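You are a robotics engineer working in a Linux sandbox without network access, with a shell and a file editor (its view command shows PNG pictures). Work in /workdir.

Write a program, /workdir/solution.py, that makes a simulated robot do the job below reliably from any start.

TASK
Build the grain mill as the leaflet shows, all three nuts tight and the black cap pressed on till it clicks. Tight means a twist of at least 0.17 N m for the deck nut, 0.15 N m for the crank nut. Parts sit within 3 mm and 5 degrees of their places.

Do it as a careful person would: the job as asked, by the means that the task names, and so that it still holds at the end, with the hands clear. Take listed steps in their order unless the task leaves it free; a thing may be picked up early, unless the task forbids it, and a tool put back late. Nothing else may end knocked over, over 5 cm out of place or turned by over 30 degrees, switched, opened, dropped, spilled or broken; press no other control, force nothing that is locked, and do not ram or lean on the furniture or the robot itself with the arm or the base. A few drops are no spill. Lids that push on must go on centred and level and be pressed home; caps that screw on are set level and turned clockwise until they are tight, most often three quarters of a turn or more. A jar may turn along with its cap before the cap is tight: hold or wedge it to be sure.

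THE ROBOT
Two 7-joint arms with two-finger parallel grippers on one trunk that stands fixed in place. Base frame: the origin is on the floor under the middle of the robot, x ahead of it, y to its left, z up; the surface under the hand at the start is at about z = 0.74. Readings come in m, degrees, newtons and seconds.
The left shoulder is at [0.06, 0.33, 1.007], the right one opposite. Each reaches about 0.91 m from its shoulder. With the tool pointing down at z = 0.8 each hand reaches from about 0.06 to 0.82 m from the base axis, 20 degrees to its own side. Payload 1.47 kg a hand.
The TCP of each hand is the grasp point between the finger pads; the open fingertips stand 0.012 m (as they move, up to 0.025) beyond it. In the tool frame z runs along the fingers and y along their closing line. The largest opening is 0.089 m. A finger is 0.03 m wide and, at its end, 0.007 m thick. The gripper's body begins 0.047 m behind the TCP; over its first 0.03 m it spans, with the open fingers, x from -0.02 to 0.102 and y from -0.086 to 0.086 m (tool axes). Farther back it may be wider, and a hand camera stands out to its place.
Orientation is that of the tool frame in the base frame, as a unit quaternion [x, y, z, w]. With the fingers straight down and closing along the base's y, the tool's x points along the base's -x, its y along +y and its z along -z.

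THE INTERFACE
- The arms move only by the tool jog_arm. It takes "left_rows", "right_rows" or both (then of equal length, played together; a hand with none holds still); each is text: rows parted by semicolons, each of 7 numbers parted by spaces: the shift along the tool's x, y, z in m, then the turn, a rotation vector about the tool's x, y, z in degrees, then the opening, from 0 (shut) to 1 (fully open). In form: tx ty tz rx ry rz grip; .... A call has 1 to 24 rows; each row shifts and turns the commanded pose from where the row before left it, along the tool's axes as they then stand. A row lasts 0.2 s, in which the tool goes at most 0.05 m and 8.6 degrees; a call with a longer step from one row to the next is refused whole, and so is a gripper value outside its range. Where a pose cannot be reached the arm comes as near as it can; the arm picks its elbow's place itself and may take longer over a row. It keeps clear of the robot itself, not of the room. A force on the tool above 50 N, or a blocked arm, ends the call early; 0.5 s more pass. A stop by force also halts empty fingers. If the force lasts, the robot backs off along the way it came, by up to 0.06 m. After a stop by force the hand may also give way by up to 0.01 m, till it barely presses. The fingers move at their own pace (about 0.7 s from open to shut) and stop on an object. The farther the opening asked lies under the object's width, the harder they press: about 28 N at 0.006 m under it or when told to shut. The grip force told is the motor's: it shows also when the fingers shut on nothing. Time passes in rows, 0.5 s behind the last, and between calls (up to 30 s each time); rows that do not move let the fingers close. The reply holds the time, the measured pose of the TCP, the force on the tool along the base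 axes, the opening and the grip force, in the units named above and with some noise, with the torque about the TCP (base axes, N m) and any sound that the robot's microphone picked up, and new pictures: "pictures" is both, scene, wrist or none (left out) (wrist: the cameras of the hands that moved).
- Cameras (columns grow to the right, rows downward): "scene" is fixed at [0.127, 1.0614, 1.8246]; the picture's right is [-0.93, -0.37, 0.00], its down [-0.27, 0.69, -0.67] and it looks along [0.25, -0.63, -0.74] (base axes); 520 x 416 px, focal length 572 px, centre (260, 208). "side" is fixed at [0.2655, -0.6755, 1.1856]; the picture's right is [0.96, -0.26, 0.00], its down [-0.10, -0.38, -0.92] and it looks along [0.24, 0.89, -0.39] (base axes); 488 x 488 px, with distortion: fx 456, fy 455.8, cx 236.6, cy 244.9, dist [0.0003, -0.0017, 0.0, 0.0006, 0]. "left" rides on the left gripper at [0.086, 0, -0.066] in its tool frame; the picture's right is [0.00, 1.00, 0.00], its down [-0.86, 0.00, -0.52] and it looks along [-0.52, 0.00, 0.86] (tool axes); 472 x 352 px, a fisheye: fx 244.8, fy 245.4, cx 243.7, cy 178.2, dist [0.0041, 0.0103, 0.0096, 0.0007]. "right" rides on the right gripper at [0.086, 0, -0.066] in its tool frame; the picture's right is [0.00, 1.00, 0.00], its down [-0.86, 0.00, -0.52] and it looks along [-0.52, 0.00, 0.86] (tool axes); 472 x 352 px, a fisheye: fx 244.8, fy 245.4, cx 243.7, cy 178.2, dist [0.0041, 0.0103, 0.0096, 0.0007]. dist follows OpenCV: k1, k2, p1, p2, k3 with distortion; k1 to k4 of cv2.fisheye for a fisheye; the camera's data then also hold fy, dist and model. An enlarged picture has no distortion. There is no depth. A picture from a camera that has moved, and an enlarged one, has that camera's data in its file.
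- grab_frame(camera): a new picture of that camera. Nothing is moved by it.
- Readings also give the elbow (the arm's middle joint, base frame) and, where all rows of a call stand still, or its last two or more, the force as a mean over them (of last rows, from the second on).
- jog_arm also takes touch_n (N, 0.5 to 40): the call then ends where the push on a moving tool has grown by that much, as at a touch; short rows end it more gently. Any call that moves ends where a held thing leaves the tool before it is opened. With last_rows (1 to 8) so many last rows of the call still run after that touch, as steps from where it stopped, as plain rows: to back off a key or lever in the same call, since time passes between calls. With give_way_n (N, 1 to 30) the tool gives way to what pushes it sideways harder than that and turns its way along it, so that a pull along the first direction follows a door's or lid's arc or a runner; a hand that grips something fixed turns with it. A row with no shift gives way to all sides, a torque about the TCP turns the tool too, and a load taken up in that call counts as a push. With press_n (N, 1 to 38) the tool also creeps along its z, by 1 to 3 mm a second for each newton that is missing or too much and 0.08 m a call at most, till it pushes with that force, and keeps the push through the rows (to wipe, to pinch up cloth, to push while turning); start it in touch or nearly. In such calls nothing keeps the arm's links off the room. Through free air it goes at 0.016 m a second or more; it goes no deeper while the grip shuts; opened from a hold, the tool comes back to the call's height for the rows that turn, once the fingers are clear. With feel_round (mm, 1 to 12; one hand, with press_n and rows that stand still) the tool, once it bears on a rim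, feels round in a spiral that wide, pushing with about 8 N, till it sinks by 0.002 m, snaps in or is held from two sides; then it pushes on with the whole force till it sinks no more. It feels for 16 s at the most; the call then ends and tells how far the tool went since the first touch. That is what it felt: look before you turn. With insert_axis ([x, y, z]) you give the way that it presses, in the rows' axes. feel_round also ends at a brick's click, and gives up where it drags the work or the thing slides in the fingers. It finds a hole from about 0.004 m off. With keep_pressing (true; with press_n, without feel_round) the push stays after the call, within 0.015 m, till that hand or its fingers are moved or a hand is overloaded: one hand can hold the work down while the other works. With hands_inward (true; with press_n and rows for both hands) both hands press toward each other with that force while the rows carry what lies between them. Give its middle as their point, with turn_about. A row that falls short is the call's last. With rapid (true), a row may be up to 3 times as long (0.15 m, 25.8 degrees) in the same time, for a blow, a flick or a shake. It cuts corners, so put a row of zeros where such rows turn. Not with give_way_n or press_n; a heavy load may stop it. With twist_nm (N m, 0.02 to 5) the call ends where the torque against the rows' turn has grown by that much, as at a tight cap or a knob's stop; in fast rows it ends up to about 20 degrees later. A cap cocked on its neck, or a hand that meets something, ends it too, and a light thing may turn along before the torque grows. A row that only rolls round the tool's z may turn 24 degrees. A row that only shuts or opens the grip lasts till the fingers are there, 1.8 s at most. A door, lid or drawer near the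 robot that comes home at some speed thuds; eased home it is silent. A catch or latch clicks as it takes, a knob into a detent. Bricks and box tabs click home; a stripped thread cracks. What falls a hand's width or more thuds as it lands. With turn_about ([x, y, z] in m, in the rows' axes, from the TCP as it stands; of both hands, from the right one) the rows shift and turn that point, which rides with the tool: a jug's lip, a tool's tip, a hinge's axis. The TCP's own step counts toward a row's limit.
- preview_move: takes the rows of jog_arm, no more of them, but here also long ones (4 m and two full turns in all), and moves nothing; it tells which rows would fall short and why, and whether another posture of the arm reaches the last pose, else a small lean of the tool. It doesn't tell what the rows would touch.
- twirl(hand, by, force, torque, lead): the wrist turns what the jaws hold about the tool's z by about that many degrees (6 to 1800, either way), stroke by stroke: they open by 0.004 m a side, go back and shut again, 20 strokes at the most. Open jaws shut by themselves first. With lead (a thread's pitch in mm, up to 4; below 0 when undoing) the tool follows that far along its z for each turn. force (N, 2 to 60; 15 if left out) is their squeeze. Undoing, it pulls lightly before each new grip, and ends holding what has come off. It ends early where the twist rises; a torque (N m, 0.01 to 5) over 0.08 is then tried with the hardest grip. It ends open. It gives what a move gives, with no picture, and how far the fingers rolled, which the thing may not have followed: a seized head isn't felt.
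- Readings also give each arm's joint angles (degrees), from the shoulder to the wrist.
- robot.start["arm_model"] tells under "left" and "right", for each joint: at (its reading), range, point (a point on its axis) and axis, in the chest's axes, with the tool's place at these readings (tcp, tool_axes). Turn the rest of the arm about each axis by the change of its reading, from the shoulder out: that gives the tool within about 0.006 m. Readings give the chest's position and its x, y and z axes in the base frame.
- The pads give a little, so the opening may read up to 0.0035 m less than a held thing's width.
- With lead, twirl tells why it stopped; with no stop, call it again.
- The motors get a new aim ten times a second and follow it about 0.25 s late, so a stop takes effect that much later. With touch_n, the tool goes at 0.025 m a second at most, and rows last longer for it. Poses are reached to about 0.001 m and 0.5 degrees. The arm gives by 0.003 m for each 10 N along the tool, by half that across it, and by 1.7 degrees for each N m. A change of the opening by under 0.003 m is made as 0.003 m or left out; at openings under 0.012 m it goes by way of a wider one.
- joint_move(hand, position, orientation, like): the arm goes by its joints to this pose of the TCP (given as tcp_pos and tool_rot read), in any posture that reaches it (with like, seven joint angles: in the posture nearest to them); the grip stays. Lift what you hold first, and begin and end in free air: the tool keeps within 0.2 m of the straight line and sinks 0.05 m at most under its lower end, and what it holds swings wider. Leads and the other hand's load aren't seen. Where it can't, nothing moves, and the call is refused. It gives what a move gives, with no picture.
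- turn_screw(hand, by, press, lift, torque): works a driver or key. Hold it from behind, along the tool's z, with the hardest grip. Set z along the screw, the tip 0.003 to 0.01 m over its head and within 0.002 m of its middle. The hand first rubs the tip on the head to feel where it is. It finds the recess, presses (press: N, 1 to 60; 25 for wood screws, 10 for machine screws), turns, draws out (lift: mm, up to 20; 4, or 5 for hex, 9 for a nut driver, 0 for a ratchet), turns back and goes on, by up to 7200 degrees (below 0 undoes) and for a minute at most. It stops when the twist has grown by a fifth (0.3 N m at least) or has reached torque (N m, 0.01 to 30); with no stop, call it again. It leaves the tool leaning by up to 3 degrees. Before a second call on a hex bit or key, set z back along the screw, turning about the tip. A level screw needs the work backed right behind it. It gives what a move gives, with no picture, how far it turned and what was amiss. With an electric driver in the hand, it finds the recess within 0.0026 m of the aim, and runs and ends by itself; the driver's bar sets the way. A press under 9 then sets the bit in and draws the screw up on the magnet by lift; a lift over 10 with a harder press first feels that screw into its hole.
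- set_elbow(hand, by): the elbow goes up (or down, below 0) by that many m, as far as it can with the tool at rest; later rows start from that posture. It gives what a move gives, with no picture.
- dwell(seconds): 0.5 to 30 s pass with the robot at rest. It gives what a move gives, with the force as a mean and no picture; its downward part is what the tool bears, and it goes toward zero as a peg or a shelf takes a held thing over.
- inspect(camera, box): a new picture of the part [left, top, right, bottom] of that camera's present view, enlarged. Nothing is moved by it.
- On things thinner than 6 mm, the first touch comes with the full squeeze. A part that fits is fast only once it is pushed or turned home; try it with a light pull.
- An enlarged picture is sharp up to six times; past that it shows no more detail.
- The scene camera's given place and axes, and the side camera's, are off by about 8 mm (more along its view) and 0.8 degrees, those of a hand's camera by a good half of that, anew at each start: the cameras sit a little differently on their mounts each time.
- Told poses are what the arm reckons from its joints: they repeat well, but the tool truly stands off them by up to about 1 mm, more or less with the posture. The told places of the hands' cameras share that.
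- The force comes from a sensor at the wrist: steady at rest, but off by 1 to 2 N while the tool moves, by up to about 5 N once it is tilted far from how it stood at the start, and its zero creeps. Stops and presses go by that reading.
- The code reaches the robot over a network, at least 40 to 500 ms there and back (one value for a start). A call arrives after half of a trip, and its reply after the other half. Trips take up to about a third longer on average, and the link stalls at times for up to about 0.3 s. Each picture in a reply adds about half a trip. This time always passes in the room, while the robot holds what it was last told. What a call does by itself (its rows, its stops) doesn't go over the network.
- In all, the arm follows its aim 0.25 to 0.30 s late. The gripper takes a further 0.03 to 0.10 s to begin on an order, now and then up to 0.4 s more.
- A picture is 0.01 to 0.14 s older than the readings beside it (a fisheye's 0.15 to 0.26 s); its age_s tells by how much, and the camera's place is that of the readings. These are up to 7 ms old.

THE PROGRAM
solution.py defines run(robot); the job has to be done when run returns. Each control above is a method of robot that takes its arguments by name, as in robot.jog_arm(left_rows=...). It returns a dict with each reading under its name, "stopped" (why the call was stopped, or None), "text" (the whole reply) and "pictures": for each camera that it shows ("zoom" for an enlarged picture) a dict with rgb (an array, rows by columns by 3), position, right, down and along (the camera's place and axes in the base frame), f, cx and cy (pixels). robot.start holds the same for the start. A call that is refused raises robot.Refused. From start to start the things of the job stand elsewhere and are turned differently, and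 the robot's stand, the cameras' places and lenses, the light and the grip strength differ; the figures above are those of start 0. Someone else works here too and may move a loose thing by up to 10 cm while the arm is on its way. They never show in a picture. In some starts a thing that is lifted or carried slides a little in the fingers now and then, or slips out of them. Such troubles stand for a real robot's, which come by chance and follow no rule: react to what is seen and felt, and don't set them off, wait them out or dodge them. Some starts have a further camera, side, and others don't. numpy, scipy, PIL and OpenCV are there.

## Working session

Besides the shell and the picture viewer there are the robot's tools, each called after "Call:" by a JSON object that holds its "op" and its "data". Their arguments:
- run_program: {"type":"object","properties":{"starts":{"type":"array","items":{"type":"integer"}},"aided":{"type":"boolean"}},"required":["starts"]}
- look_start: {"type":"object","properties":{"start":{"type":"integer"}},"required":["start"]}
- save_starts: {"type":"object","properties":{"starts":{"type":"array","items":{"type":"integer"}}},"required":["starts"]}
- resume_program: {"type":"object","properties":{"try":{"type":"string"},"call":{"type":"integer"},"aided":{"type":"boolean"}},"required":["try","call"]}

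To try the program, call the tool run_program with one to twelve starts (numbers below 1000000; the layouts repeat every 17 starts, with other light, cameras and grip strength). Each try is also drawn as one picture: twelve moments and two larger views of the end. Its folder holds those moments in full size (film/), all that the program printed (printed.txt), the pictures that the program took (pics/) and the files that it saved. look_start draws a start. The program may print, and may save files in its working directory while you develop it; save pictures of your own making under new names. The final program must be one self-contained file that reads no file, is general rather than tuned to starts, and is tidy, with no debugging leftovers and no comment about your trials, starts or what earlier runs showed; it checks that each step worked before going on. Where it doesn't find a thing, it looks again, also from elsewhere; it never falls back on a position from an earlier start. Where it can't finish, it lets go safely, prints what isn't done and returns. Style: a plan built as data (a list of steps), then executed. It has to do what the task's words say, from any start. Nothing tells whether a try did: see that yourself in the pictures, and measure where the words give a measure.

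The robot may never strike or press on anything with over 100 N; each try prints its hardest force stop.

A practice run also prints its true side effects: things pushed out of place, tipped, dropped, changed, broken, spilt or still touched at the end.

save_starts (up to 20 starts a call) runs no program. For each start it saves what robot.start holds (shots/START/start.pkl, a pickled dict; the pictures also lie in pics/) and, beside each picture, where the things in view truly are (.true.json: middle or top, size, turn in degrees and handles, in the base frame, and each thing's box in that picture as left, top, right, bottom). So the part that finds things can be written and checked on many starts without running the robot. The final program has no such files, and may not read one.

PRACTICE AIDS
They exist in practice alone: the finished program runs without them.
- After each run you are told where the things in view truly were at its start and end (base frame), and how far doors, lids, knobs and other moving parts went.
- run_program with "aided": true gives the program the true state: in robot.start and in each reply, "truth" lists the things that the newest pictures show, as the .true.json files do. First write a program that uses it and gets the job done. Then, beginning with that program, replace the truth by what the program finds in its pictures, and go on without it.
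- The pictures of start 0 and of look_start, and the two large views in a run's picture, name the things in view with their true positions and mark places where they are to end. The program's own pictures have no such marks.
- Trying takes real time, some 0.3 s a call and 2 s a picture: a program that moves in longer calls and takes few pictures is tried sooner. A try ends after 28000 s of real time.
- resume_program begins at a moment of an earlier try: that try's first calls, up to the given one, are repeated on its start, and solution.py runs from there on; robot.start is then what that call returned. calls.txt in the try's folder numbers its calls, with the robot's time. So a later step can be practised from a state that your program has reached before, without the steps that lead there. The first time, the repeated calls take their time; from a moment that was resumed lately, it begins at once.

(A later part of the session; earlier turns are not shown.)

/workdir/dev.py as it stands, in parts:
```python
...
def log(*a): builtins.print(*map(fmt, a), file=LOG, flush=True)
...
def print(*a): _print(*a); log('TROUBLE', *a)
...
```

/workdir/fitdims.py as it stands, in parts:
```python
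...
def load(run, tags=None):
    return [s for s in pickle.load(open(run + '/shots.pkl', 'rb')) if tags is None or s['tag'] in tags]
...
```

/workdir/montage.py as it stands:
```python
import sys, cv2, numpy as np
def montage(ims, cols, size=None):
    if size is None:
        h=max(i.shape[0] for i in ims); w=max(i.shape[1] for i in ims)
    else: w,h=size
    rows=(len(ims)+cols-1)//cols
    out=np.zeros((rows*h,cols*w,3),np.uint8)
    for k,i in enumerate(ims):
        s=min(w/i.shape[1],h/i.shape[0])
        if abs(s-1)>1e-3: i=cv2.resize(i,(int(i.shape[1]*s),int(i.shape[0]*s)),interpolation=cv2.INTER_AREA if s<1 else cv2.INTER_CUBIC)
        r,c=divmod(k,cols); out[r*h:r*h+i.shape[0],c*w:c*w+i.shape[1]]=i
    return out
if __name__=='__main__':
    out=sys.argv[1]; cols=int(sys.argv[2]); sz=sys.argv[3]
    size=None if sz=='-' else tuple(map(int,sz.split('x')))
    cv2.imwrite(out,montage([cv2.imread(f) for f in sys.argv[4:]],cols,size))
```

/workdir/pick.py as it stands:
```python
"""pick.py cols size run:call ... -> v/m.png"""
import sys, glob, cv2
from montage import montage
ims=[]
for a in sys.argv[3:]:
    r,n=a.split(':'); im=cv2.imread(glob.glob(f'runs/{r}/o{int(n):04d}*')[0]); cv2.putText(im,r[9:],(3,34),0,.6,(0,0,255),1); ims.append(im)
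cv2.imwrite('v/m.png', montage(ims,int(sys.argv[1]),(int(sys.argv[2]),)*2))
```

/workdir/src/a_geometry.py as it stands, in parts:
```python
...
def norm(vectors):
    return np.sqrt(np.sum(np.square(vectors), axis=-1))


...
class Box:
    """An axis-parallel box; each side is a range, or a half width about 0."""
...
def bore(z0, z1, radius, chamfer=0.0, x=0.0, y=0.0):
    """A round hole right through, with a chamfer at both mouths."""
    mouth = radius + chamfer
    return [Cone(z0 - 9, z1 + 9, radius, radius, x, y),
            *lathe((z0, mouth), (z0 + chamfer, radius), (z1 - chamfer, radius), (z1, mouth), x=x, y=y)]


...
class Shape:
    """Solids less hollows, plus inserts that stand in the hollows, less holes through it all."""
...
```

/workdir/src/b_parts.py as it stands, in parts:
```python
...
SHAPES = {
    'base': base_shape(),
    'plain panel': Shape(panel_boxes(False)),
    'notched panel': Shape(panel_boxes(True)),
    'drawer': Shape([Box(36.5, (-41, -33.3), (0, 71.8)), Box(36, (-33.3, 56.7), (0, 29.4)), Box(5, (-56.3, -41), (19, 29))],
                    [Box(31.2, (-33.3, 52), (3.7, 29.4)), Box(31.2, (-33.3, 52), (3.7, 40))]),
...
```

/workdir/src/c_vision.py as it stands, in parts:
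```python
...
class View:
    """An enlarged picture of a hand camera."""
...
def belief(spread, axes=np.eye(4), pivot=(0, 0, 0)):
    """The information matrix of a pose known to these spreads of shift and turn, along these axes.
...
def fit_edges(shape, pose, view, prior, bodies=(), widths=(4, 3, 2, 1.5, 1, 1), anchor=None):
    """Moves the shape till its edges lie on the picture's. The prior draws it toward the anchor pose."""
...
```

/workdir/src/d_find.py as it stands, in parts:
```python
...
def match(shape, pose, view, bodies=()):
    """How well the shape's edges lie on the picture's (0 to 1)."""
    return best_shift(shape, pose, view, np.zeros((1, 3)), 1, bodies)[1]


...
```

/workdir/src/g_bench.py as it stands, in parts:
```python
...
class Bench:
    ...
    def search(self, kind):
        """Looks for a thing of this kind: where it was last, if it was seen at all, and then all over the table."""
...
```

View /workdir/v/m.png

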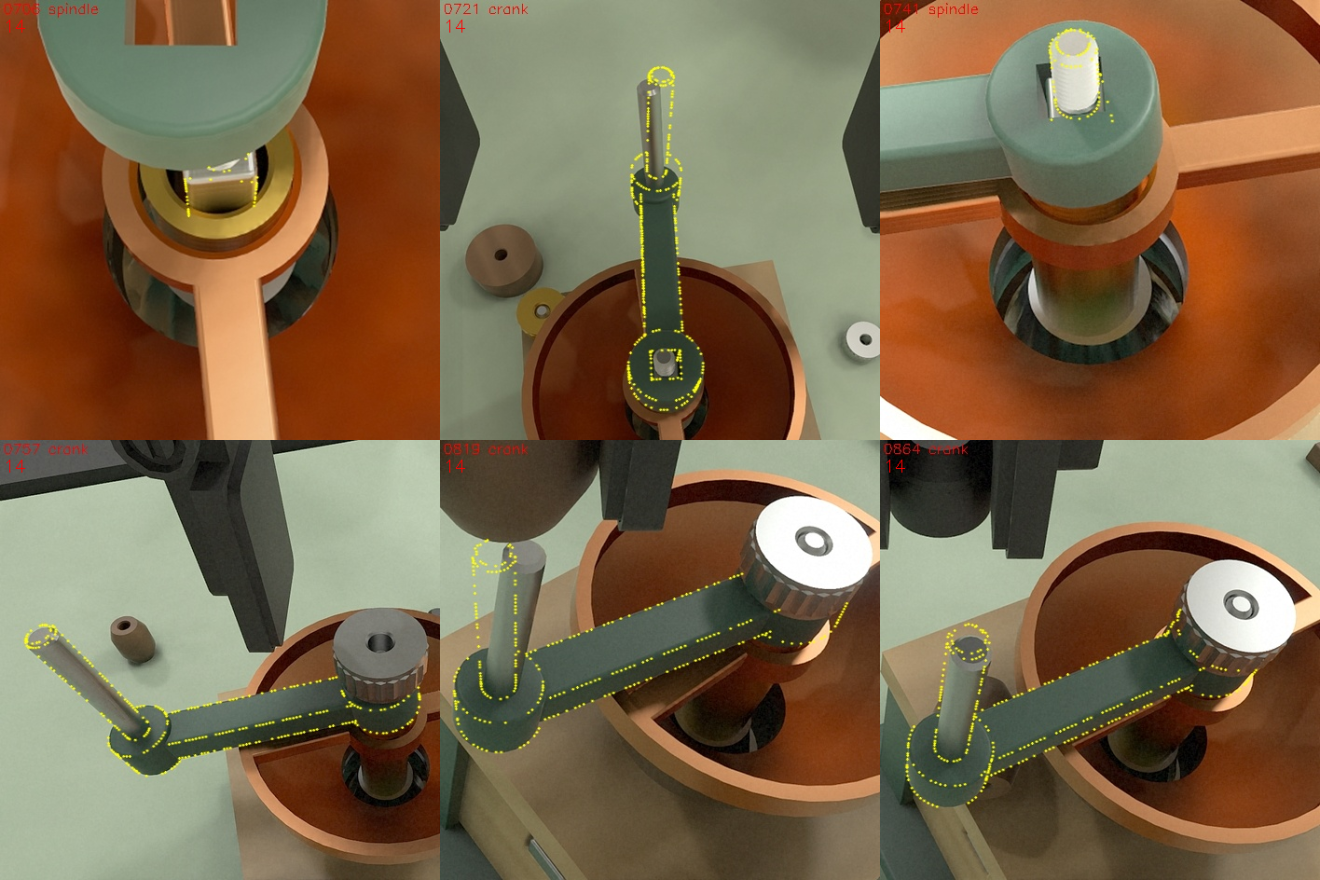

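```bash
cd /workdir; for s in 1 4 5 7 8 9 10 11 13 14; do echo "== $s"; sed -n '/STEP 4/,/STEP 5/p' runs/041_start$s/log.txt | grep -e ' lower' -e choose -e 'notched' | sed 's/-0\.0/0/g; s/ F .*//; s/lower to//' | cut -c1-90 | head -12; done; cat t_find2.py | head -40; cat data.py; nproc
```

```text
== 1
  choose left w 22 lean 0 bearing -43 slide 0 at <407.3 94.2 740.0|136.5 0.0>
  #191 look l notched panel sup 0.51 len 27 d [0.1 0.3 0 -0.2 0 0.3]
  #192 look l notched panel sup 0.61 len 432 d [0.2 -0.5 -0.2 -0.1 -0.1 0.1]
  #199  -6.00 at [0.6 0.5 39.3]
  #200  -6.00 at [0.2 0.6 38.7]
  #203  -6.00 at [1.7 -0.1 38.8]
  #204  -6.00 at [-1.5 0.5 40.6]
  #205  -6.00 at [0.4 0.1 38.3]
  #206  -6.00 at [0.4 0.2 37.1]
  #207  -6.00 at [0.3 0.2 36.8]
  #208  -6.00 at [1.1 0.1 34.7]
  #209  -6.00 at [1.1 0.1 34.5]
== 4
  choose left w 22 lean 0 bearing -55 slide 0 at <516.8 182.2 740.3|124.6 0.1>
  #190 look l notched panel sup 0.43 len 22 d [0.2 0.2 0 -0.1 0.1 0]
  #191 look l notched panel sup 0.57 len 435 d [0.2 -0.7 -0.3 -0.1 -0.1 -0.4]
  #198  -6.00 at [-0.5 0.6 35.9]
  #199  -6.00 at [-0.1 0.6 35.9]
  #202  -6.00 at [-0.2 0.4 1.1]
== 5
  choose left w 22 lean 0 bearing -105 slide 0 at <433.3 104.0 739.5|75.4 0.1>
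  #188 look l notched panel sup 0.32 len 27 d [-0.1 0.1 0.0 -0.1 0 0.4]
  #193  -6.00 at [0 -0.9 0.3]
  choose left w 22 lean 0 bearing -104 slide 0 at <433.9 104.0 740.0|75.7 0.3>
  #210 look l notched panel sup 0.42 len 25 d [-0.8 0.4 0.2 -0.2 -0.4 0.9]
  #211 look l notched panel sup 0.62 len 432 d [0.9 -0.1 -0.1 -0.1 -0.5 -0.5]
  #216  -6.00 at [-0.5 0.1 34.7]
  #217  -6.00 at [-0.7 -0.2 34.5]
  #220  -6.00 at [0.3 0.4 35.5]
  #221  -6.00 at [-1.0 1.2 34.9]
  #222  -6.00 at [-0.1 -0.2 37.8]
  #225  -6.00 at [0.7 0.2 39.6]
== 7
  choose left w 22 lean 0 bearing -51 slide 0 at <368.6 135.5 739.8|129.2 0.0>
  #195 look l notched panel sup 0.00 len 0 d [0.0 0.0 0.0 0.0 0.0 0.0]
  #202  -6.00 at [-0.9 0.0 0.4]
  choose left w 22 lean 0 bearing -51 slide 0 at <369.2 134.8 739.9|129.1 0.1>
  #223 look l notched panel sup 0.40 len 21 d [0.0 0.4 0 -0.1 0 0.1]
  #224 look l notched panel sup 0.62 len 441 d [-0.3 -0.2 -0.3 0.3 -0.1 -0.3]
  #229  -6.00 at [-0.4 0.3 0.7]
== 8
== 9
  choose left w 22 lean 0 bearing -87 slide 0 at <491.2 47.4 739.3|92.9 0.1>
  #191 look l notched panel sup 0.37 len 30 d [-0.1 -0.1 0.1 0.0 0 0.1]
  #192 look l notched panel sup 0.64 len 436 d [0.3 0.2 0.1 0.0 -0.8 -0.3]
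  #199  -6.00 at [-0.1 0.4 1.0]
== 10
  choose right w 22 lean 0 bearing 34 slide 0 at <502.2 56.9 740.3|34.4 0.1>
  #217 look r notched panel sup 0.70 len 435 d [0.7 0 -0.1 0.1 -0.4 0.2]
  #218 look r notched panel sup 0.00 len 0 d [2.5 0.0 0.0 0.0 0.0 0.0]
  #225  -6.00 at [0.7 0.6 0.1]
  choose right w 22 lean 0 bearing 34 slide 0 at <502.8 57.7 740.7|33.6 0.2>
  #244 look r notched panel sup 0.70 len 435 d [0.2 0.0 0.2 0 -0.1 0]
  #245 look r notched panel sup 0.43 len 24 d [-0.2 0.0 0.0 0.0 -0.1 0.0]
  #251  -6.00 at [0.1 0.1 40.0]
  #252  -6.00 at [-0.4 0.0 38.9]
  #253  -6.00 at [0.1 -0.2 38.7]
  #257  -6.00 at [-0.1 0.6 36.4]
  #258  -6.00 at [-0.1 0.6 36.4]
== 11
  choose left w 22 lean 0 bearing -2 slide 0 at <411.5 247.3 740.5|177.9 0.1>
  #243 look l notched panel sup 0.62 len 433 d [-0.1 -0.1 -0.3 0.3 -0.1 -0.3]
  #244 look l notched panel sup 0.00 len 0 d [0.0 1.0 0.0 0.0 0.0 0.0]
  #251  -6.00 at [-0.3 0.5 -0.1]
  choose left w 22 lean 0 bearing -3 slide 0 at <411.7 246.4 740.7|177.1 0.1>
  #271 look l notched panel sup 0.59 len 433 d [0 0 -0.2 0 0.0 0.0]
  #272 look l notched panel sup 0.00 len 0 d [0.0 1.5 0.0 0.0 0.0 0.0]
  #279  -6.00 at [0.4 -0.3 -0.4]
  choose left w 22 lean 0 bearing -4 slide 0 at <412.0 247.0 740.9|176.1 0.1>
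  #300 look l notched panel sup 0.62 len 435 d [0.0 0.0 -0.1 0.1 0 0]
  #301 look l notched panel sup 0.00 len 0 d [0.0 -2.0 0.0 0.0 0.0 0.0]
  #308  -6.00 at [-0.6 0.0 0.0]
== 13
  choose left w 22 lean 40 bearing 65 slide 8 at <811.9 561.7 740.6|64.6 0.2>
  #196 look l notched panel sup 0.56 len 207 d [-0.2 -0.1 0 -0.4 -0.3 -1.3]
  #197 look l notched panel sup 0.66 len 364 d [-0.2 0 -0.3 0.1 -0.3 0.4]
  #204  8.00 at [0.1 -0.6 7.3]
== 14
  choose left w 22 lean 0 bearing 89 slide 0 at <565.8 311.9 740.2|89.2 0.1>
  #222 look l notched panel sup 0.42 len 24 d [0.0 -0.1 0.0 0 0.1 0.1]
  #223 look l notched panel sup 0.62 len 435 d [0.5 0.2 -0.1 0 -0.8 -0.4]
  #230  -6.00 at [0.4 -0.4 39.1]
  #231  -6.00 at [0.2 -0.4 34.6]
  #232  -6.00 at [0.5 -0.3 34.1]
  #235  -6.00 at [-0.6 -0.3 36.0]
  #236  -6.00 at [-0.4 0.8 35.8]
  #237  -6.00 at [0.2 -1.4 35.9]
  #238  -6.00 at [0.4 -0.1 35.0]
  #239  -6.00 at [-0.5 -0.8 36.1]
  #240  -6.00 at [-0.3 -0.4 35.6]
from data import *
R={**pickle.load(open('fa.pkl','rb')),**pickle.load(open('fb.pkl','rb'))}
import collections
S=collections.defaultdict(list); F=collections.defaultdict(list)
for n in sorted(R):
    C=sorted(R[n],key=lambda c:-c[2]); A=[]; extra=[]
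    for k,p,s in C:
        if s<0.2: break
        if any(overlap((SHAPES[k],p),(SHAPES[a[0]],a[1])) for a in A+extra): continue
        if sum(a[0]==k for a in A)<(2 if k=='deck nut' else 1): A.append((k,p,s)); S[k].append(s)
        else: extra.append((k,p,s)); F[k].append((round(s,2),n,int(p[0,3]),int(p[1,3])))
    msg=[]
    for k,p in true_things(n):
        k={'rack':'loaded rack'}.get(k,k)
        if k in LOOKS:
            g=[a for a in A if a[0]==k and norm((a[1][:3,3]-p[:3,3])[:2])<15]
            if not g: msg.append('MISS '+k)
            elif LOOKS[k][1]>90 and abs(wrap(heading(g[0][1])-heading(p),LOOKS[k][1]))>3: msg.append('YAW '+k)
    print(n,msg,[(a[0],int(a[1][0,3]),int(a[1][1,3]),round(float(a[2]),2)) for a in A if a[0] in('cap','crank nut')],'nuts',sum(a[0]=='deck nut' for a in A))
for k in LOOKS: print('%-11s min %.2f med %.2f'%(k,min(S[k]),np.median(S[k])),'extra',[(float(f[0]),*f[1:]) for f in sorted(F[k])[::-1][:4]])
import pickle, json, glob, sys, time
for _f in sorted(glob.glob('src/[a-y]_*.py')):
    if 'v0' not in _f: exec(open(_f).read())
from montage import montage
np.set_printoptions(suppress=True, linewidth=200, precision=2)
def shots(n, tag):
    return [s for s in pickle.load(open(f'runs/{"011" if n < 8 else "012"}_start{n}/shots.pkl', 'rb')) if s['tag'] == tag]
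def truth(n):
    T = {}
    for f in glob.glob(f'shots/{n}/pics/*.true.json'):
        for x in json.load(open(f))['things']: T[(x['name'], tuple(x['centre']))] = x
    return list(T.values())
def view_of(s, err=np.eye(4)): return View(s, s['tool'], inverse(s['tool']) @ told_pose(s) @ err, s['width'])
def bgr(rgb, g=0.75): return np.clip(255 * (rgb[:, :, ::-1] / 255.) ** g, 0, 255).astype(np.uint8)
NAMES={'mill base':'base','notched side panel':'notched panel','plain back panel':'plain panel','meal drawer':'drawer','spindle bridge':'bridge','square spindle':'spindle','gap ring':'gap ring','cone burr':'cone burr','bearing sleeve':'sleeve','mill deck':'deck','ring burr':'ring burr','copper hopper':'hopper','mill crank':'crank','crank grip':'crank grip','deck nut':'deck nut'}
def true_pose(t):
    k=NAMES[t['name']]; S=SHAPES[k]; R=spin(z=t['yaw'])
    c=np.array(t['centre'])*1000; p=c-apply(R,S.middle)
    p[2]={'notched panel':746,'plain panel':746,'spindle':745,'deck':p[2]}.get(k,740)
    return k,moved(R,p)
def true_things(n):
    L=[true_pose(t) for t in truth(n)]
    for k,p in list(L):
        if k=='spindle': L.append(('stand',moved(p,(0,0,-5))))
        if k=='plain panel': L.append(('rack',moved(p,(0,0,-6))))
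    return L
2
```

```bash
cd /workdir && cat > stats.py <<'E'
"""stats.py RUN: lower calls per step, troubles"""
import sys,glob,re,collections
T=collections.defaultdict(dict); S=[]
for f in sorted(glob.glob(f'runs/{sys.argv[1]}_start*/log.txt'),key=lambda f:int(re.search(r'start(\d+)',f)[1])):
    s=re.search(r'start(\d+)',f)[1]; S.append(s); step=None
    for l in open(f):
        if l.startswith('STEP'): step=re.match(r'STEP \d+ (.*) #',l)[1]; T[step][s]=[0,'']
        elif step and ' lower to' in l: T[step][s][0]+=1
        elif step and l.startswith('TROUBLE'): T[step][s][1]+='!'
print('%-15s'%'',*['%5s'%s for s in S])
for k,v in T.items(): print('%-15s'%k,*['%5s'%(str(v[s][0])+v[s][1][:3] if s in v else '') for s in S])
E
python stats.py 041; for s in 10 14; do sed -n '/STEP 4/,/STEP 5/p' runs/041_start$s/log.txt | grep -e ' lower' -e 'bridge\*' | sed 's/-0\.0/0/g; s/ F .*//; s/lower to//' | cut -c1-90 | tail -9; done
```

```text
                    1     2     4     5     7     8     9    10    11    12    13    14
back panel          1     1     1     1     1           1     1     2     1     1     1
left panel          1     1     1     1     1           1     1    34     1     1     1
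right panel         1     1     1     1     1           1     1     3     1     1     1
drawer              1     1     1     1     1           1     1     1     1     1     1
bridge          146!!  6!!!     3 148!!!    2!           1   12!  5!!!  6!!!     1    12
spindle                         1           1           1     1     2           1     1
gap ring                        1           1           1     1     1           1    1!
cone burr                       1           2           1     2     1           1     1
deck                            2           1           1     1     1           1     1
ring burr                       1           1           1     1     1           1     1
front deck nut                  1           4           7     2     2           1     5
back deck nut                   1        0!!!           2     4     4           1     9
hopper                          1                       1     1     1           1     1
sleeve                          2                       2     2     2           2     2
crank                           1                       1     1     1        6!!!   5!!
crank nut                       1                       1    1!  5!!!                 1
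crank grip                      1                       1     1                      15
cap                             1                       1     1                       1
  #257  -6.00 at [-0.1 0.6 36.4]
  #258  -6.00 at [-0.1 0.6 36.4]
  #260 look r bridge* sup 0.61 len 439 d [-0.1 0.0 0.1 -0.1 0.2 0]
  #261  -6.00 at [0.6 0.5 36.5]
  #262  -6.00 at [-0.2 1.2 36.5]
  #263  -6.00 at [-0.2 -1.7 36.4]
  #264  -6.00 at [-0.1 1.4 36.4]
  #265  -6.00 at [-0.3 1.0 36.4]
  #266  -6.00 at [0.2 -1.0 1.4]
  #235  -6.00 at [-0.6 -0.3 36.0]
  #236  -6.00 at [-0.4 0.8 35.8]
  #237  -6.00 at [0.2 -1.4 35.9]
  #238  -6.00 at [0.4 -0.1 35.0]
  #239  -6.00 at [-0.5 -0.8 36.1]
  #240  -6.00 at [-0.3 -0.4 35.6]
  #241  -6.00 at [0.1 0.9 36.0]
  #242  -6.00 at [-0.5 -1.9 35.6]
  #243  -6.00 at [-0.3 0.2 0.9]
```

```bash
cd /workdir && sed -n '/STEP 1 /,/STEP 3/p' runs/041_start11/log.txt | grep -v -e crept -e 'stopped in' | sed 's/-0\.0/0/g; s/ joints.*//; s/lower to//' | cut -c1-100 | awk 'NR<16 || /look/ || NR>44' | head -50; for s in 9 14 10; do echo == $s; sed -n '/STEP 10/,/STEP 12/p' runs/041_start$s/log.txt | grep -e ' lower' -e choose -e 'look.*nut ' | sed 's/-0\.0/0/g; s/ F .*//; s/lower to//' | cut -c1-80; done
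```

```text
STEP 1 left panel #92 cpu 33
  #95 look l notched panel sup 0.73 len 414 d [-1.0 -0.1 1.3 0.1 0.3 0.6]
  choose left w 7.80 lean 0 bearing 92 slide 0 at <703.3 435.4 746.9|92.3 0.1>
  #98 look l notched panel sup 0.73 len 499 d [-0.1 0.3 0.5 0.2 0.0 0.0]
  #100 settle n 2 was [0.5 -0.2 -0.1 0.0 0.2 -0.1] is [-0.1 -0.4 0.1 0 0.1 -0.2]
  #102 jaws 0.0 -> 8.0 F [-0.1 0.1 0.1]
  #106 look l notched panel* sup 0.67 len 552 d [-0.5 1.8 0.3 0.5 0.2 0.4]
  #110 look l base sup 0.67 len 2204 d [0.3 -0.2 0.2 0.1 -0.1 -0.1]
  #113 look l notched panel* sup 0.64 len 546 d [0.2 -1.4 0.7 -0.5 -0.2 0.2]
  #116 settle n 2 was [-1.4 -1.2 0 -0.2 0.4 -0.3] is [-0.2 -1.1 -0.2 -0.1 -0.2 0.0]
  #117  -6.00 at [1.3 1.2 75.8] F [-0.1 -1.0 0.8] True
  #118  -6.00 at [1.5 1.2 75.7] F [0.0 -0.1 0.5] True
  #120 look l notched panel* sup 0.65 len 549 d [-0.1 -0.1 0.2 0.0 0.1 0.0]
  #121  -6.00 at [1.4 0.8 75.8] F [-0.1 -0.3 1.1] True
  #122  -6.00 at [1.7 0.6 76.1] F [-0.5 -2.5 0.3] True
  #134 look l notched panel* sup 0.65 len 414 d [-0.4 -0.2 0.1 -0.1 0.3 0.2]
  #148 look l notched panel* sup 0.67 len 331 d [0.0 0.2 -0.1 0 0 0.0]
  #154  -6.00 at [1.2 1.5 76.1] F [-0.8 -3.0 1.5] True
  #155  -6.00 at [1.1 1.0 76.5] F [-0.2 -1.4 1.1] True
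  #157  -6.00 at [3.1 -0.7 2.2] F [1.3 0.3 1.5] True
  #158 jaws 15.0 -> 15.2 F [-0.2 -0.1 0.0]
  CHECK
  #162 look l base sup 0.65 len 2472 d [-0.4 -0.1 0.3 0.1 -0.1 0.1]
  #163 look l notched panel sup 0.72 len 228 d [0.0 -0.4 0.1 -0.1 -0.1 -0.2]
STEP 2 right panel #163 cpu 36
  #166 look l notched panel sup 0.66 len 513 d [-1.5 0.1 0.6 0.3 0 0.7]
  choose left w 85.60 lean 10 bearing 2 slide 39 at <774.8 437.8 746.4|92.4 0.3>
  #169 look l notched panel sup 0.63 len 511 d [-0.8 0 -0.1 0.1 0.4 0]
  #171 settle n 2 was [-0.3 0.2 0.1 -0.1 -0.6 0.3] is [-0.1 -0.2 0.5 0.2 0 0.2]
  #173 jaws 75.6 -> 86.0 F [0.1 -0.2 0.8]
  #177 look l notched panel* sup 0.56 len 583 d [1.6 -0.4 -0.7 0.1 -1.7 -0.1]
  #180 look l base sup 0.65 len 2534 d [0.3 0.8 0.2 0.0 0 0]
  #183 look l notched panel* sup 0.68 len 583 d [-1.3 0.0 0.4 0.0 1.3 0.1]
  #186 settle n 2 was [0.0 -0.7 0 0.5 0.0 -0.1] is [0.8 0.5 -0.1 -0.2 0.0 -0.1]
  #187  39.00 at [0.2 -0.9 74.6] F [0.0 0.0 0.5] True
  #188  39.00 at [0.3 -1.1 73.7] F [-0.1 -0.1 -0.1] True
  #190 look l notched panel* sup 0.65 len 583 d [-1.2 0 0.1 0 1.0 -0.2]
  #191  39.00 at [0.1 0.2 39.0] F [-0.6 -0.5 -0.5] False
  #192 jaws 93.0 -> 88.7 F [0.0 0.0 0.2]
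  CHECK
  #196 look l base sup 0.62 len 2105 d [-0.3 -0.2 0.6 0.1 0 0]
  #197 look l notched panel sup 0.71 len 429 d [-0.1 0.2 -0.5 -0.1 -0.2 -0.2]
STEP 3 drawer #197 cpu 39
== 9
  #362 look l deck nut sup 0.64 len 270 d [-0.2 -0.6 0.3 0.0 0 -0.9]
  choose left w 22.40 lean 0 bearing -16 slide 0 at <507.4 150.6 740.1|-0.8 0.0>
  #365 look l deck nut sup 0.64 len 250 d [-0.2 -0.3 -0.1 0.0 0 -0.2]
  #380  6.40 at [0.2 -0.1 11.7]
  #381  6.40 at [0.2 -0.1 11.6]
  #384  6.40 at [0.7 -0.1 11.6]
  #385  6.40 at [-0.6 -0.4 10.7]
  #386  6.40 at [-0.2 -0.5 11.1]
  #387  6.40 at [1.9 1.2 11.4]
  #388  6.40 at [-1.6 -0.3 5.7]
  #394 look l deck nut sup 0.63 len 265 d [-0.5 0 -0.1 0 -0.2 0.0]
  #398 look l deck nut sup 0.66 len 249 d [-0.5 -0.1 -0.3 -0.1 -0.3 0]
  #444 look l deck nut sup 0.64 len 261 d [-0.8 0.1 0.1 0.1 -0.2 0.0]
  #450 look r deck nut sup 0.68 len 266 d [1.5 -0.5 -0.3 0.0 0.0 0.0]
  choose right w 22.40 lean 10 bearing -45 slide 0 at <559.3 -120.5 739.5|0.1 0.
  #453 look r deck nut sup 0.63 len 261 d [-0.2 -0.6 0.2 0 0 -1.9]
  #468  6.40 at [0.2 0.5 10.1]
  #469  6.40 at [0.0 0.8 6.6]
  #475 look r deck nut sup 0.62 len 263 d [-0.6 0.2 -0.2 -0.2 0 0]
  #479 look r deck nut sup 0.64 len 240 d [-0.7 0 -0.4 -0.1 -0.2 -0.1]
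  #526 look r deck nut sup 0.63 len 256 d [-0.8 0.1 -0.2 0.1 -0.2 0]
== 14
  #408 look l deck nut sup 0.65 len 269 d [0.8 -0.4 0.5 0 0 0]
  choose left w 22.40 lean 0 bearing -45 slide 0 at <450.8 -20.4 740.5|0 0.0>
  #411 look l deck nut sup 0.63 len 242 d [-0.2 0 0.1 0 0 2.4]
  #426  6.40 at [0 0.2 11.4]
  #427  6.40 at [0.4 0.1 11.3]
  #430  6.40 at [-0.5 0.9 10.5]
  #431  6.40 at [0.3 0 11.3]
  #432  6.40 at [-0.8 1.0 5.5]
  #438 look l deck nut sup 0.64 len 259 d [-0.4 0.6 -0.1 -0.1 -0.3 0]
  #442 look l deck nut sup 0.65 len 242 d [-0.5 0.5 -0.3 -0.2 -0.2 0]
  #488 look l deck nut sup 0.64 len 256 d [-0.7 0.8 0.0 0.1 -0.3 0]
  #491 look l deck nut sup 0.65 len 269 d [0.7 -0.9 0.4 0 0 -0.3]
  choose left w 22.40 lean 0 bearing -30 slide 0 at <507.0 60.3 740.4|-0.3 0.0>
  #494 look l deck nut sup 0.62 len 241 d [-0.4 -0.2 -0.1 0 0 -0.1]
  #509  6.40 at [0.8 -0.7 11.5]
  #510  6.40 at [1.0 -0.9 11.5]
  #513  6.40 at [0.8 -0.3 11.4]
  #514  6.40 at [-0.1 0 11.4]
  #515  6.40 at [1.1 -1.0 11.4]
  #516  6.40 at [0.5 -0.1 11.3]
  #517  6.40 at [-0.4 -0.1 11.2]
  #518  6.40 at [1.4 -1.4 11.1]
  #519  6.40 at [-0.2 1.3 6.2]
  #525 look l deck nut sup 0.61 len 257 d [-0.3 1.2 -0.2 -0.2 -0.3 -0.1]
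  #529 look l deck nut sup 0.64 len 241 d [-0.4 0.8 -0.2 -0.2 -0.2 0]
  #573 look l deck nut sup 0.64 len 257 d [-0.7 0.8 -0.1 0.1 -0.2 0.0]
== 10
  #455 look l deck nut sup 0.64 len 270 d [0.9 0.2 0.6 0.0 0.0 -5.4]
  choose left w 22.40 lean 0 bearing -50 slide 0 at <522.3 -48.8 740.4|-5.3 0.0>
  #458 look l deck nut sup 0.63 len 242 d [0.1 0.1 -0.4 0 0 0.3]
  #472  6.40 at [0.0 -0.3 10.9]
  #473  6.40 at [-0.3 0 5.3]
  #479 look l deck nut sup 0.62 len 260 d [0.0 -0.2 -0.2 -0.1 -0.2 0.0]
  #483 look l deck nut sup 0.64 len 242 d [0 -0.3 -0.3 -0.2 -0.2 0]
  #526 look l deck nut sup 0.63 len 259 d [-0.5 -0.1 0 0.1 -0.2 0.0]
  #532 look r deck nut sup 0.67 len 267 d [1.1 0.8 0.2 0.0 0.0 -1.0]
  choose right w 22.40 lean 10 bearing 44 slide 0 at <538.2 126.3 740.0|-0.9 0.0
  #535 look r deck nut sup 0.63 len 263 d [0.3 -0.1 0.2 0.0 0 0.1]
  #552  6.40 at [-0.4 0.5 10.3]
  #553  6.40 at [-0.4 0.5 10.2]
  #556  6.40 at [1.3 0.9 11.6]
  #557  6.40 at [-0.4 0.4 6.2]
  #563 look r deck nut sup 0.65 len 265 d [-0.3 0.5 -0.2 -0.1 -0.1 0]
  #567 look r deck nut sup 0.65 len 242 d [-0.3 0.2 -0.3 -0.2 -0.2 0.0]
  #614 look r deck nut sup 0.63 len 263 d [-0.5 0.4 -0.1 0.1 0 0.0]
```

```bash
cd /workdir && sed -n '/STEP 1 /,/STEP 2/p' runs/041_start11/log.txt | grep ' lower' | sed 's/.* at \[//; s/\].*//' | tr '\n' ';'; echo; sed -n '/STEP 1 /,/STEP 2/p' runs/041_start11/log.txt | grep jaws; python pick.py 3 440 041_start11:106 041_start11:110 041_start11:113 041_start11:120 041_start11:148 041_start11:162
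```

```text
1.3 1.2 75.8;1.5 1.2 75.7;1.4 0.8 75.8;1.7 0.6 76.1;1.5 0.2 76.0;1.6 0.2 75.9;1.4 0.4 76.0;1.5 0.6 75.6;1.7 1.1 76.2;1.6 -0.5 76.1;1.4 1.1 75.5;1.4 1.5 76.3;1.3 -0.4 75.8;1.4 1.5 76.0;1.7 -0.4 76.2;1.6 1.0 76.2;1.7 0.9 76.3;0.9 -0.8 76.4;1.9 1.3 76.4;1.4 0.9 76.8;1.2 -0.4 76.2;1.4 1.3 76.5;1.3 0.4 76.8;1.1 0.7 76.1;1.0 0.8 76.7;1.4 -0.9 76.1;2.0 2.6 77.3;1.2 -0.9 76.5;1.1 0.2 76.0;1.1 1.5 76.2;1.0 -0.8 76.0;1.2 1.5 76.1;1.1 1.0 76.5;3.1 -0.7 2.2;
  #102 jaws 0.0 -> 8.0 F [-0.1 0.1 0.1] joints [-17, 45, 11, 76, -9, 60, 88] [-9, 44, 0, 76, 0, 59, 83]
  #158 jaws 15.0 -> 15.2 F [-0.2 -0.1 0.0] joints [-4, 49, 34, 75, -29, 66, -56] [19, 44, 0, 76, -1, 61, -70]
```

View /workdir/v/m.png

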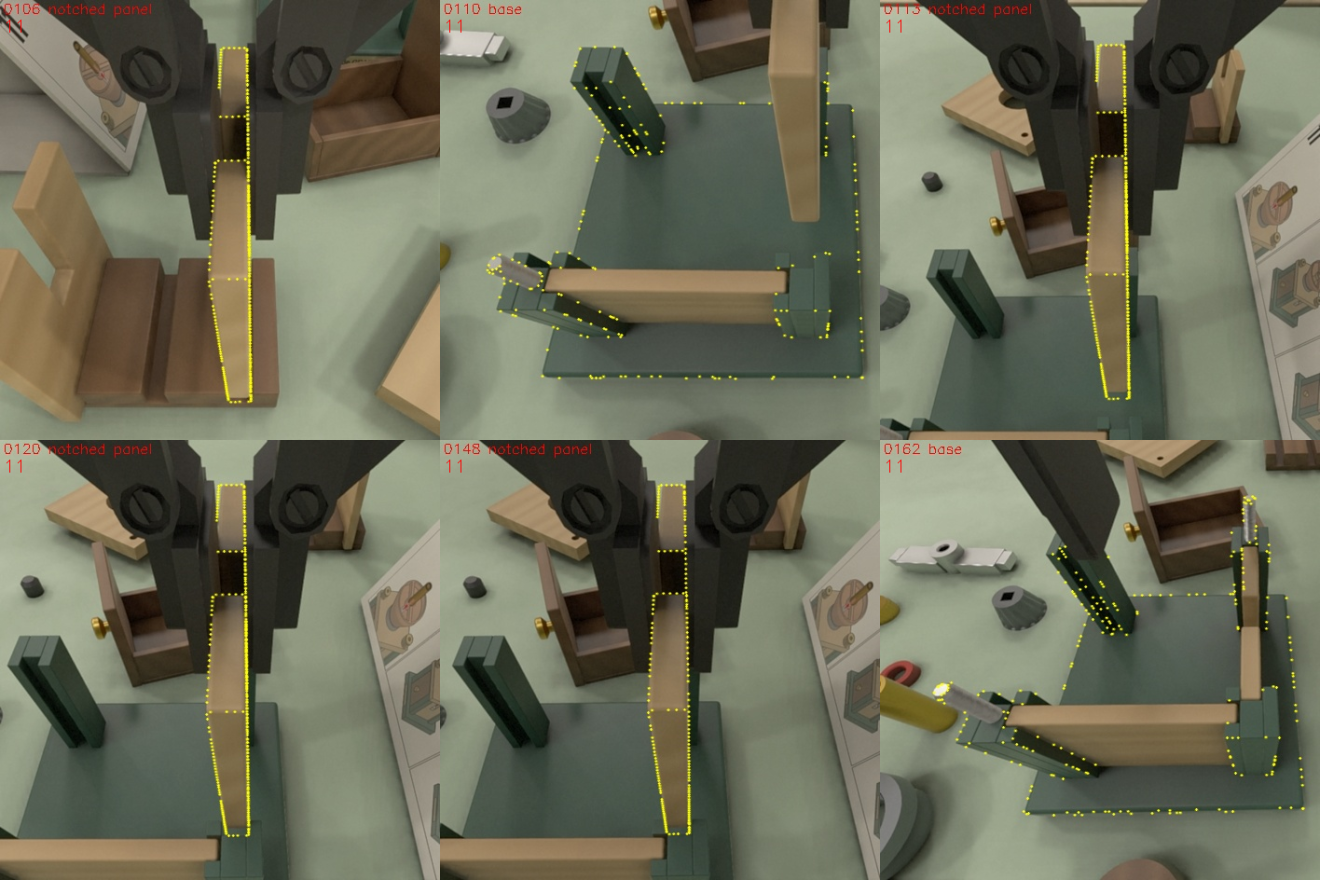

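```bash
cd /workdir && sed -n '114,126p' runs/041_start11/calls.txt | cut -c1-420; ls runs/041_start11 | grep -v '^o0'
```

```text
114 246.9 s jog_arm
115 248.2 s jog_arm
116 249.6 s jog_arm
117 251.4 s jog_arm
118 252.9 s jog_arm
119 254.3 s dwell
120 254.7 s inspect
121 257.4 s jog_arm
122 259.6 s jog_arm
123 262.0 s jog_arm
124 264.3 s jog_arm
125 266.6 s jog_arm
126 268.8 s jog_arm
calls.txt
film
film.png
log.txt
looks.pkl
pics
printed.txt
solution.py
state_0.pkl
state_1.pkl
state_10.pkl
state_11.pkl
state_12.pkl
state_13.pkl
state_14.pkl
state_15.pkl
state_2.pkl
state_3.pkl
state_4.pkl
state_5.pkl
state_6.pkl
state_7.pkl
state_8.pkl
state_9.pkl
views.pkl
```

```bash
cd /workdir && python - <<'E'
import math
S=[(0.38 * math.sqrt(k + 2) * math.cos(2.4 * k), 0.38 * math.sqrt(k + 2) * math.sin(2.4 * k)) for k in range(36)]
R="1.4 0.8 75.8;1.7 0.6 76.1;1.5 0.2 76.0;1.6 0.2 75.9;1.4 0.4 76.0;1.5 0.6 75.6;1.7 1.1 76.2;1.6 -0.5 76.1;1.4 1.1 75.5;1.4 1.5 76.3;1.3 -0.4 75.8;1.4 1.5 76.0;1.7 -0.4 76.2;1.6 1.0 76.2;1.7 0.9 76.3;0.9 -0.8 76.4;1.9 1.3 76.4;1.4 0.9 76.8;1.2 -0.4 76.2;1.4 1.3 76.5;1.3 0.4 76.8;1.1 0.7 76.1;1.0 0.8 76.7;1.4 -0.9 76.1;2.0 2.6 77.3;1.2 -0.9 76.5;1.1 0.2 76.0;1.1 1.5 76.2;1.0 -0.8 76.0;1.2 1.5 76.1;1.1 1.0 76.5".split(';')
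for s,r in list(zip(S,R))[:31]: print('%.1f %.1f'%(s[0]+.75,s[1]+.6),'->',r)
E
sed -n '/STEP 1 /,/STEP 2/p' runs/041_start11/log.txt | grep -A1 'stopped' | sed -n '20,34p' | cut -c1-170
```

```text
1.3 0.6 -> 1.4 0.8 75.8
0.3 1.0 -> 1.7 0.6 76.1
0.8 -0.2 -> 1.5 0.2 76.0
1.3 1.3 -> 1.6 0.2 75.9
-0.2 0.4 -> 1.4 0.4 76.0
1.6 0.1 -> 1.5 0.6 75.6
0.5 1.6 -> 1.7 1.1 76.2
0.2 -0.4 -> 1.6 -0.5 76.1
1.9 1.0 -> 1.4 1.1 75.5
-0.4 1.1 -> 1.4 1.5 76.3
1.3 -0.6 -> 1.3 -0.4 75.8
1.2 1.9 -> 1.4 1.5 76.0
-0.5 -0.1 -> 1.7 -0.4 76.2
2.2 0.3 -> 1.6 1.0 76.2
-0.1 1.8 -> 1.7 0.9 76.3
0.5 -1.0 -> 0.9 -0.8 76.4
2.0 1.6 -> 1.9 1.3 76.4
-0.9 0.7 -> 1.4 0.9 76.8
2.0 -0.6 -> 1.2 -0.4 76.2
0.7 2.3 -> 1.4 1.3 76.5
-0.4 -0.8 -> 1.3 0.4 76.8
2.6 0.8 -> 1.1 0.7 76.1
-0.8 1.7 -> 1.0 0.8 76.7
1.2 -1.3 -> 1.4 -0.9 76.1
1.7 2.3 -> 2.0 2.6 77.3
-1.1 -0.0 -> 1.2 -0.9 76.5
2.6 -0.2 -> 1.1 0.2 76.0
-0.0 2.5 -> 1.1 1.5 76.2
0.0 -1.4 -> 1.0 -0.8 76.0
2.6 1.6 -> 1.2 1.5 76.1
-1.3 1.1 -> 1.1 1.0 76.5
```

```bash
cd /workdir && cat t_slide.py | head -20; cat > t_deck.py <<'E'
from data import *
import os
def pic(run,n):
    V=pickle.load(open(f'runs/{run}/views.pkl','rb')); v=V[n]
    fs=sorted(glob.glob(f'runs/{run}/pics/*zoom*.png'))
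    rgb=cv2.imread(fs[v['k']])[:,:,::-1].copy()
    return View(dict(f=v['f'],cx=v['cx'],cy=v['cy'],rgb=rgb),v['tool'],v['mount'],v['opening'])
if __name__=='__main__':
    L=[(r,l) for r in ('041_start4','041_start9','041_start10','041_start14') for l in pickle.load(open(f'runs/{r}/looks.pkl','rb')) if l['kind']=='deck' and not l['held'] and l['pose'][2,3]>800][::3]
    V=[pic(r,l['n']) for r,l in L]
    for h,t in ((59.9,11.9),(60.2,11.9),(60.2,12.2),(59.9,12.3),(60.5,12),(59.6,12)):
        S=Shape([Box(h,h,(0,t))], bore(0,t,24.4)+bore(0,t,3.55,x=48,y=48)+bore(0,t,3.55,x=-48,y=-48)); o=[]
        for (r,l),v in zip(L,V):
            f=fit_edges(S,l['fit'],v,belief((5,5,5,.1,.1,.4)),[(SHAPES[k],p) for k,p in l['bodies']],(2,1.5,1,1))
            o.append((f.pose[2,3]+t-740,f.support,norm(f.pose[:3,3]-v.pose[:3,3])))
        print(h,t,np.mean(o,0),np.std(o,0),len(o))
E
python t_deck.py
```

```text
import glob, json, pickle, time, sys
exec(''.join(open(f).read() for f in sorted(glob.glob('src/[a-y]_*.py'))))
def pic(run, call):
    k = sum(l.split()[3] == 'inspect' for l in list(open(f'runs/{run}/calls.txt'))[:call]) - 1
    f = sorted(glob.glob(f'runs/{run}/pics/*_zoom.png'))[k]
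    d = json.load(open(f[:-3] + 'json')); d['rgb'] = cv2.imread(f)[:, :, ::-1].copy(); return d
if __name__ == '__main__':
  for run, call, side, kind, gi, b, lean in [('039_start4', 76, 0, 'plain panel', 0, 180, 0), ('039_start4', 82, 0, 'plain panel', 0, 180, 0), ('039_start5', 118, 0, 'notched panel', 0, 0, 0),
        ('039_start2', 184, 1, 'drawer', 0, 180, 0), ('039_start2', 190, 1, 'drawer', 0, 180, 0), ('039_start3', 747, 0, 'crank nut', 0, 0, 0), ('039_start6', 272, 1, 'spindle', 0, 0, 0)]:
    a = pickle.load(open(f'runs/{run}/state_0.pkl', 'rb'))['arms'][side]; d = pic(run, call)
    tool = told_pose(d) @ inverse(a['told_mount']); g = GRIPS[kind][gi]
    view = View(d, tool, a['mount'], g.width); pose = tool @ inverse(g.tool(b, lean))
    pivot = tool[:3, :3] @ ((0, 0, finger_reach(g.width) - 6) - inverse(g.tool(b, lean))[:3, 3])
    t = time.time()
    f = find_near(SHAPES[kind], pose, view, belief((1.0, 0.5, 1.0, 1, 2, 1), tool, pivot), [], 1.5, tool[:3, [0, 2]], (0,), np.arange(0, -24, -1.5))
    print(run, call, kind, '%.2f' % f.support, change_between(pose, f.pose).round(1), '%.1fs' % (time.time() - t))
59.9 11.9 [105.61   0.7  216.98] [ 0.48  0.05 41.63] 38
60.2 11.9 [104.71   0.7  217.99] [ 0.41  0.05 41.84] 38
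60.2 12.2 [104.69   0.7  218.29] [ 0.39  0.05 41.85] 38
59.9 12.3 [105.6    0.7  217.37] [ 0.45  0.05 41.65] 38
60.5 12 [103.82   0.7  219.08] [ 0.54  0.05 42.  ] 38
59.6 12 [106.49   0.7  216.09] [ 0.53  0.05 41.47] 38
```

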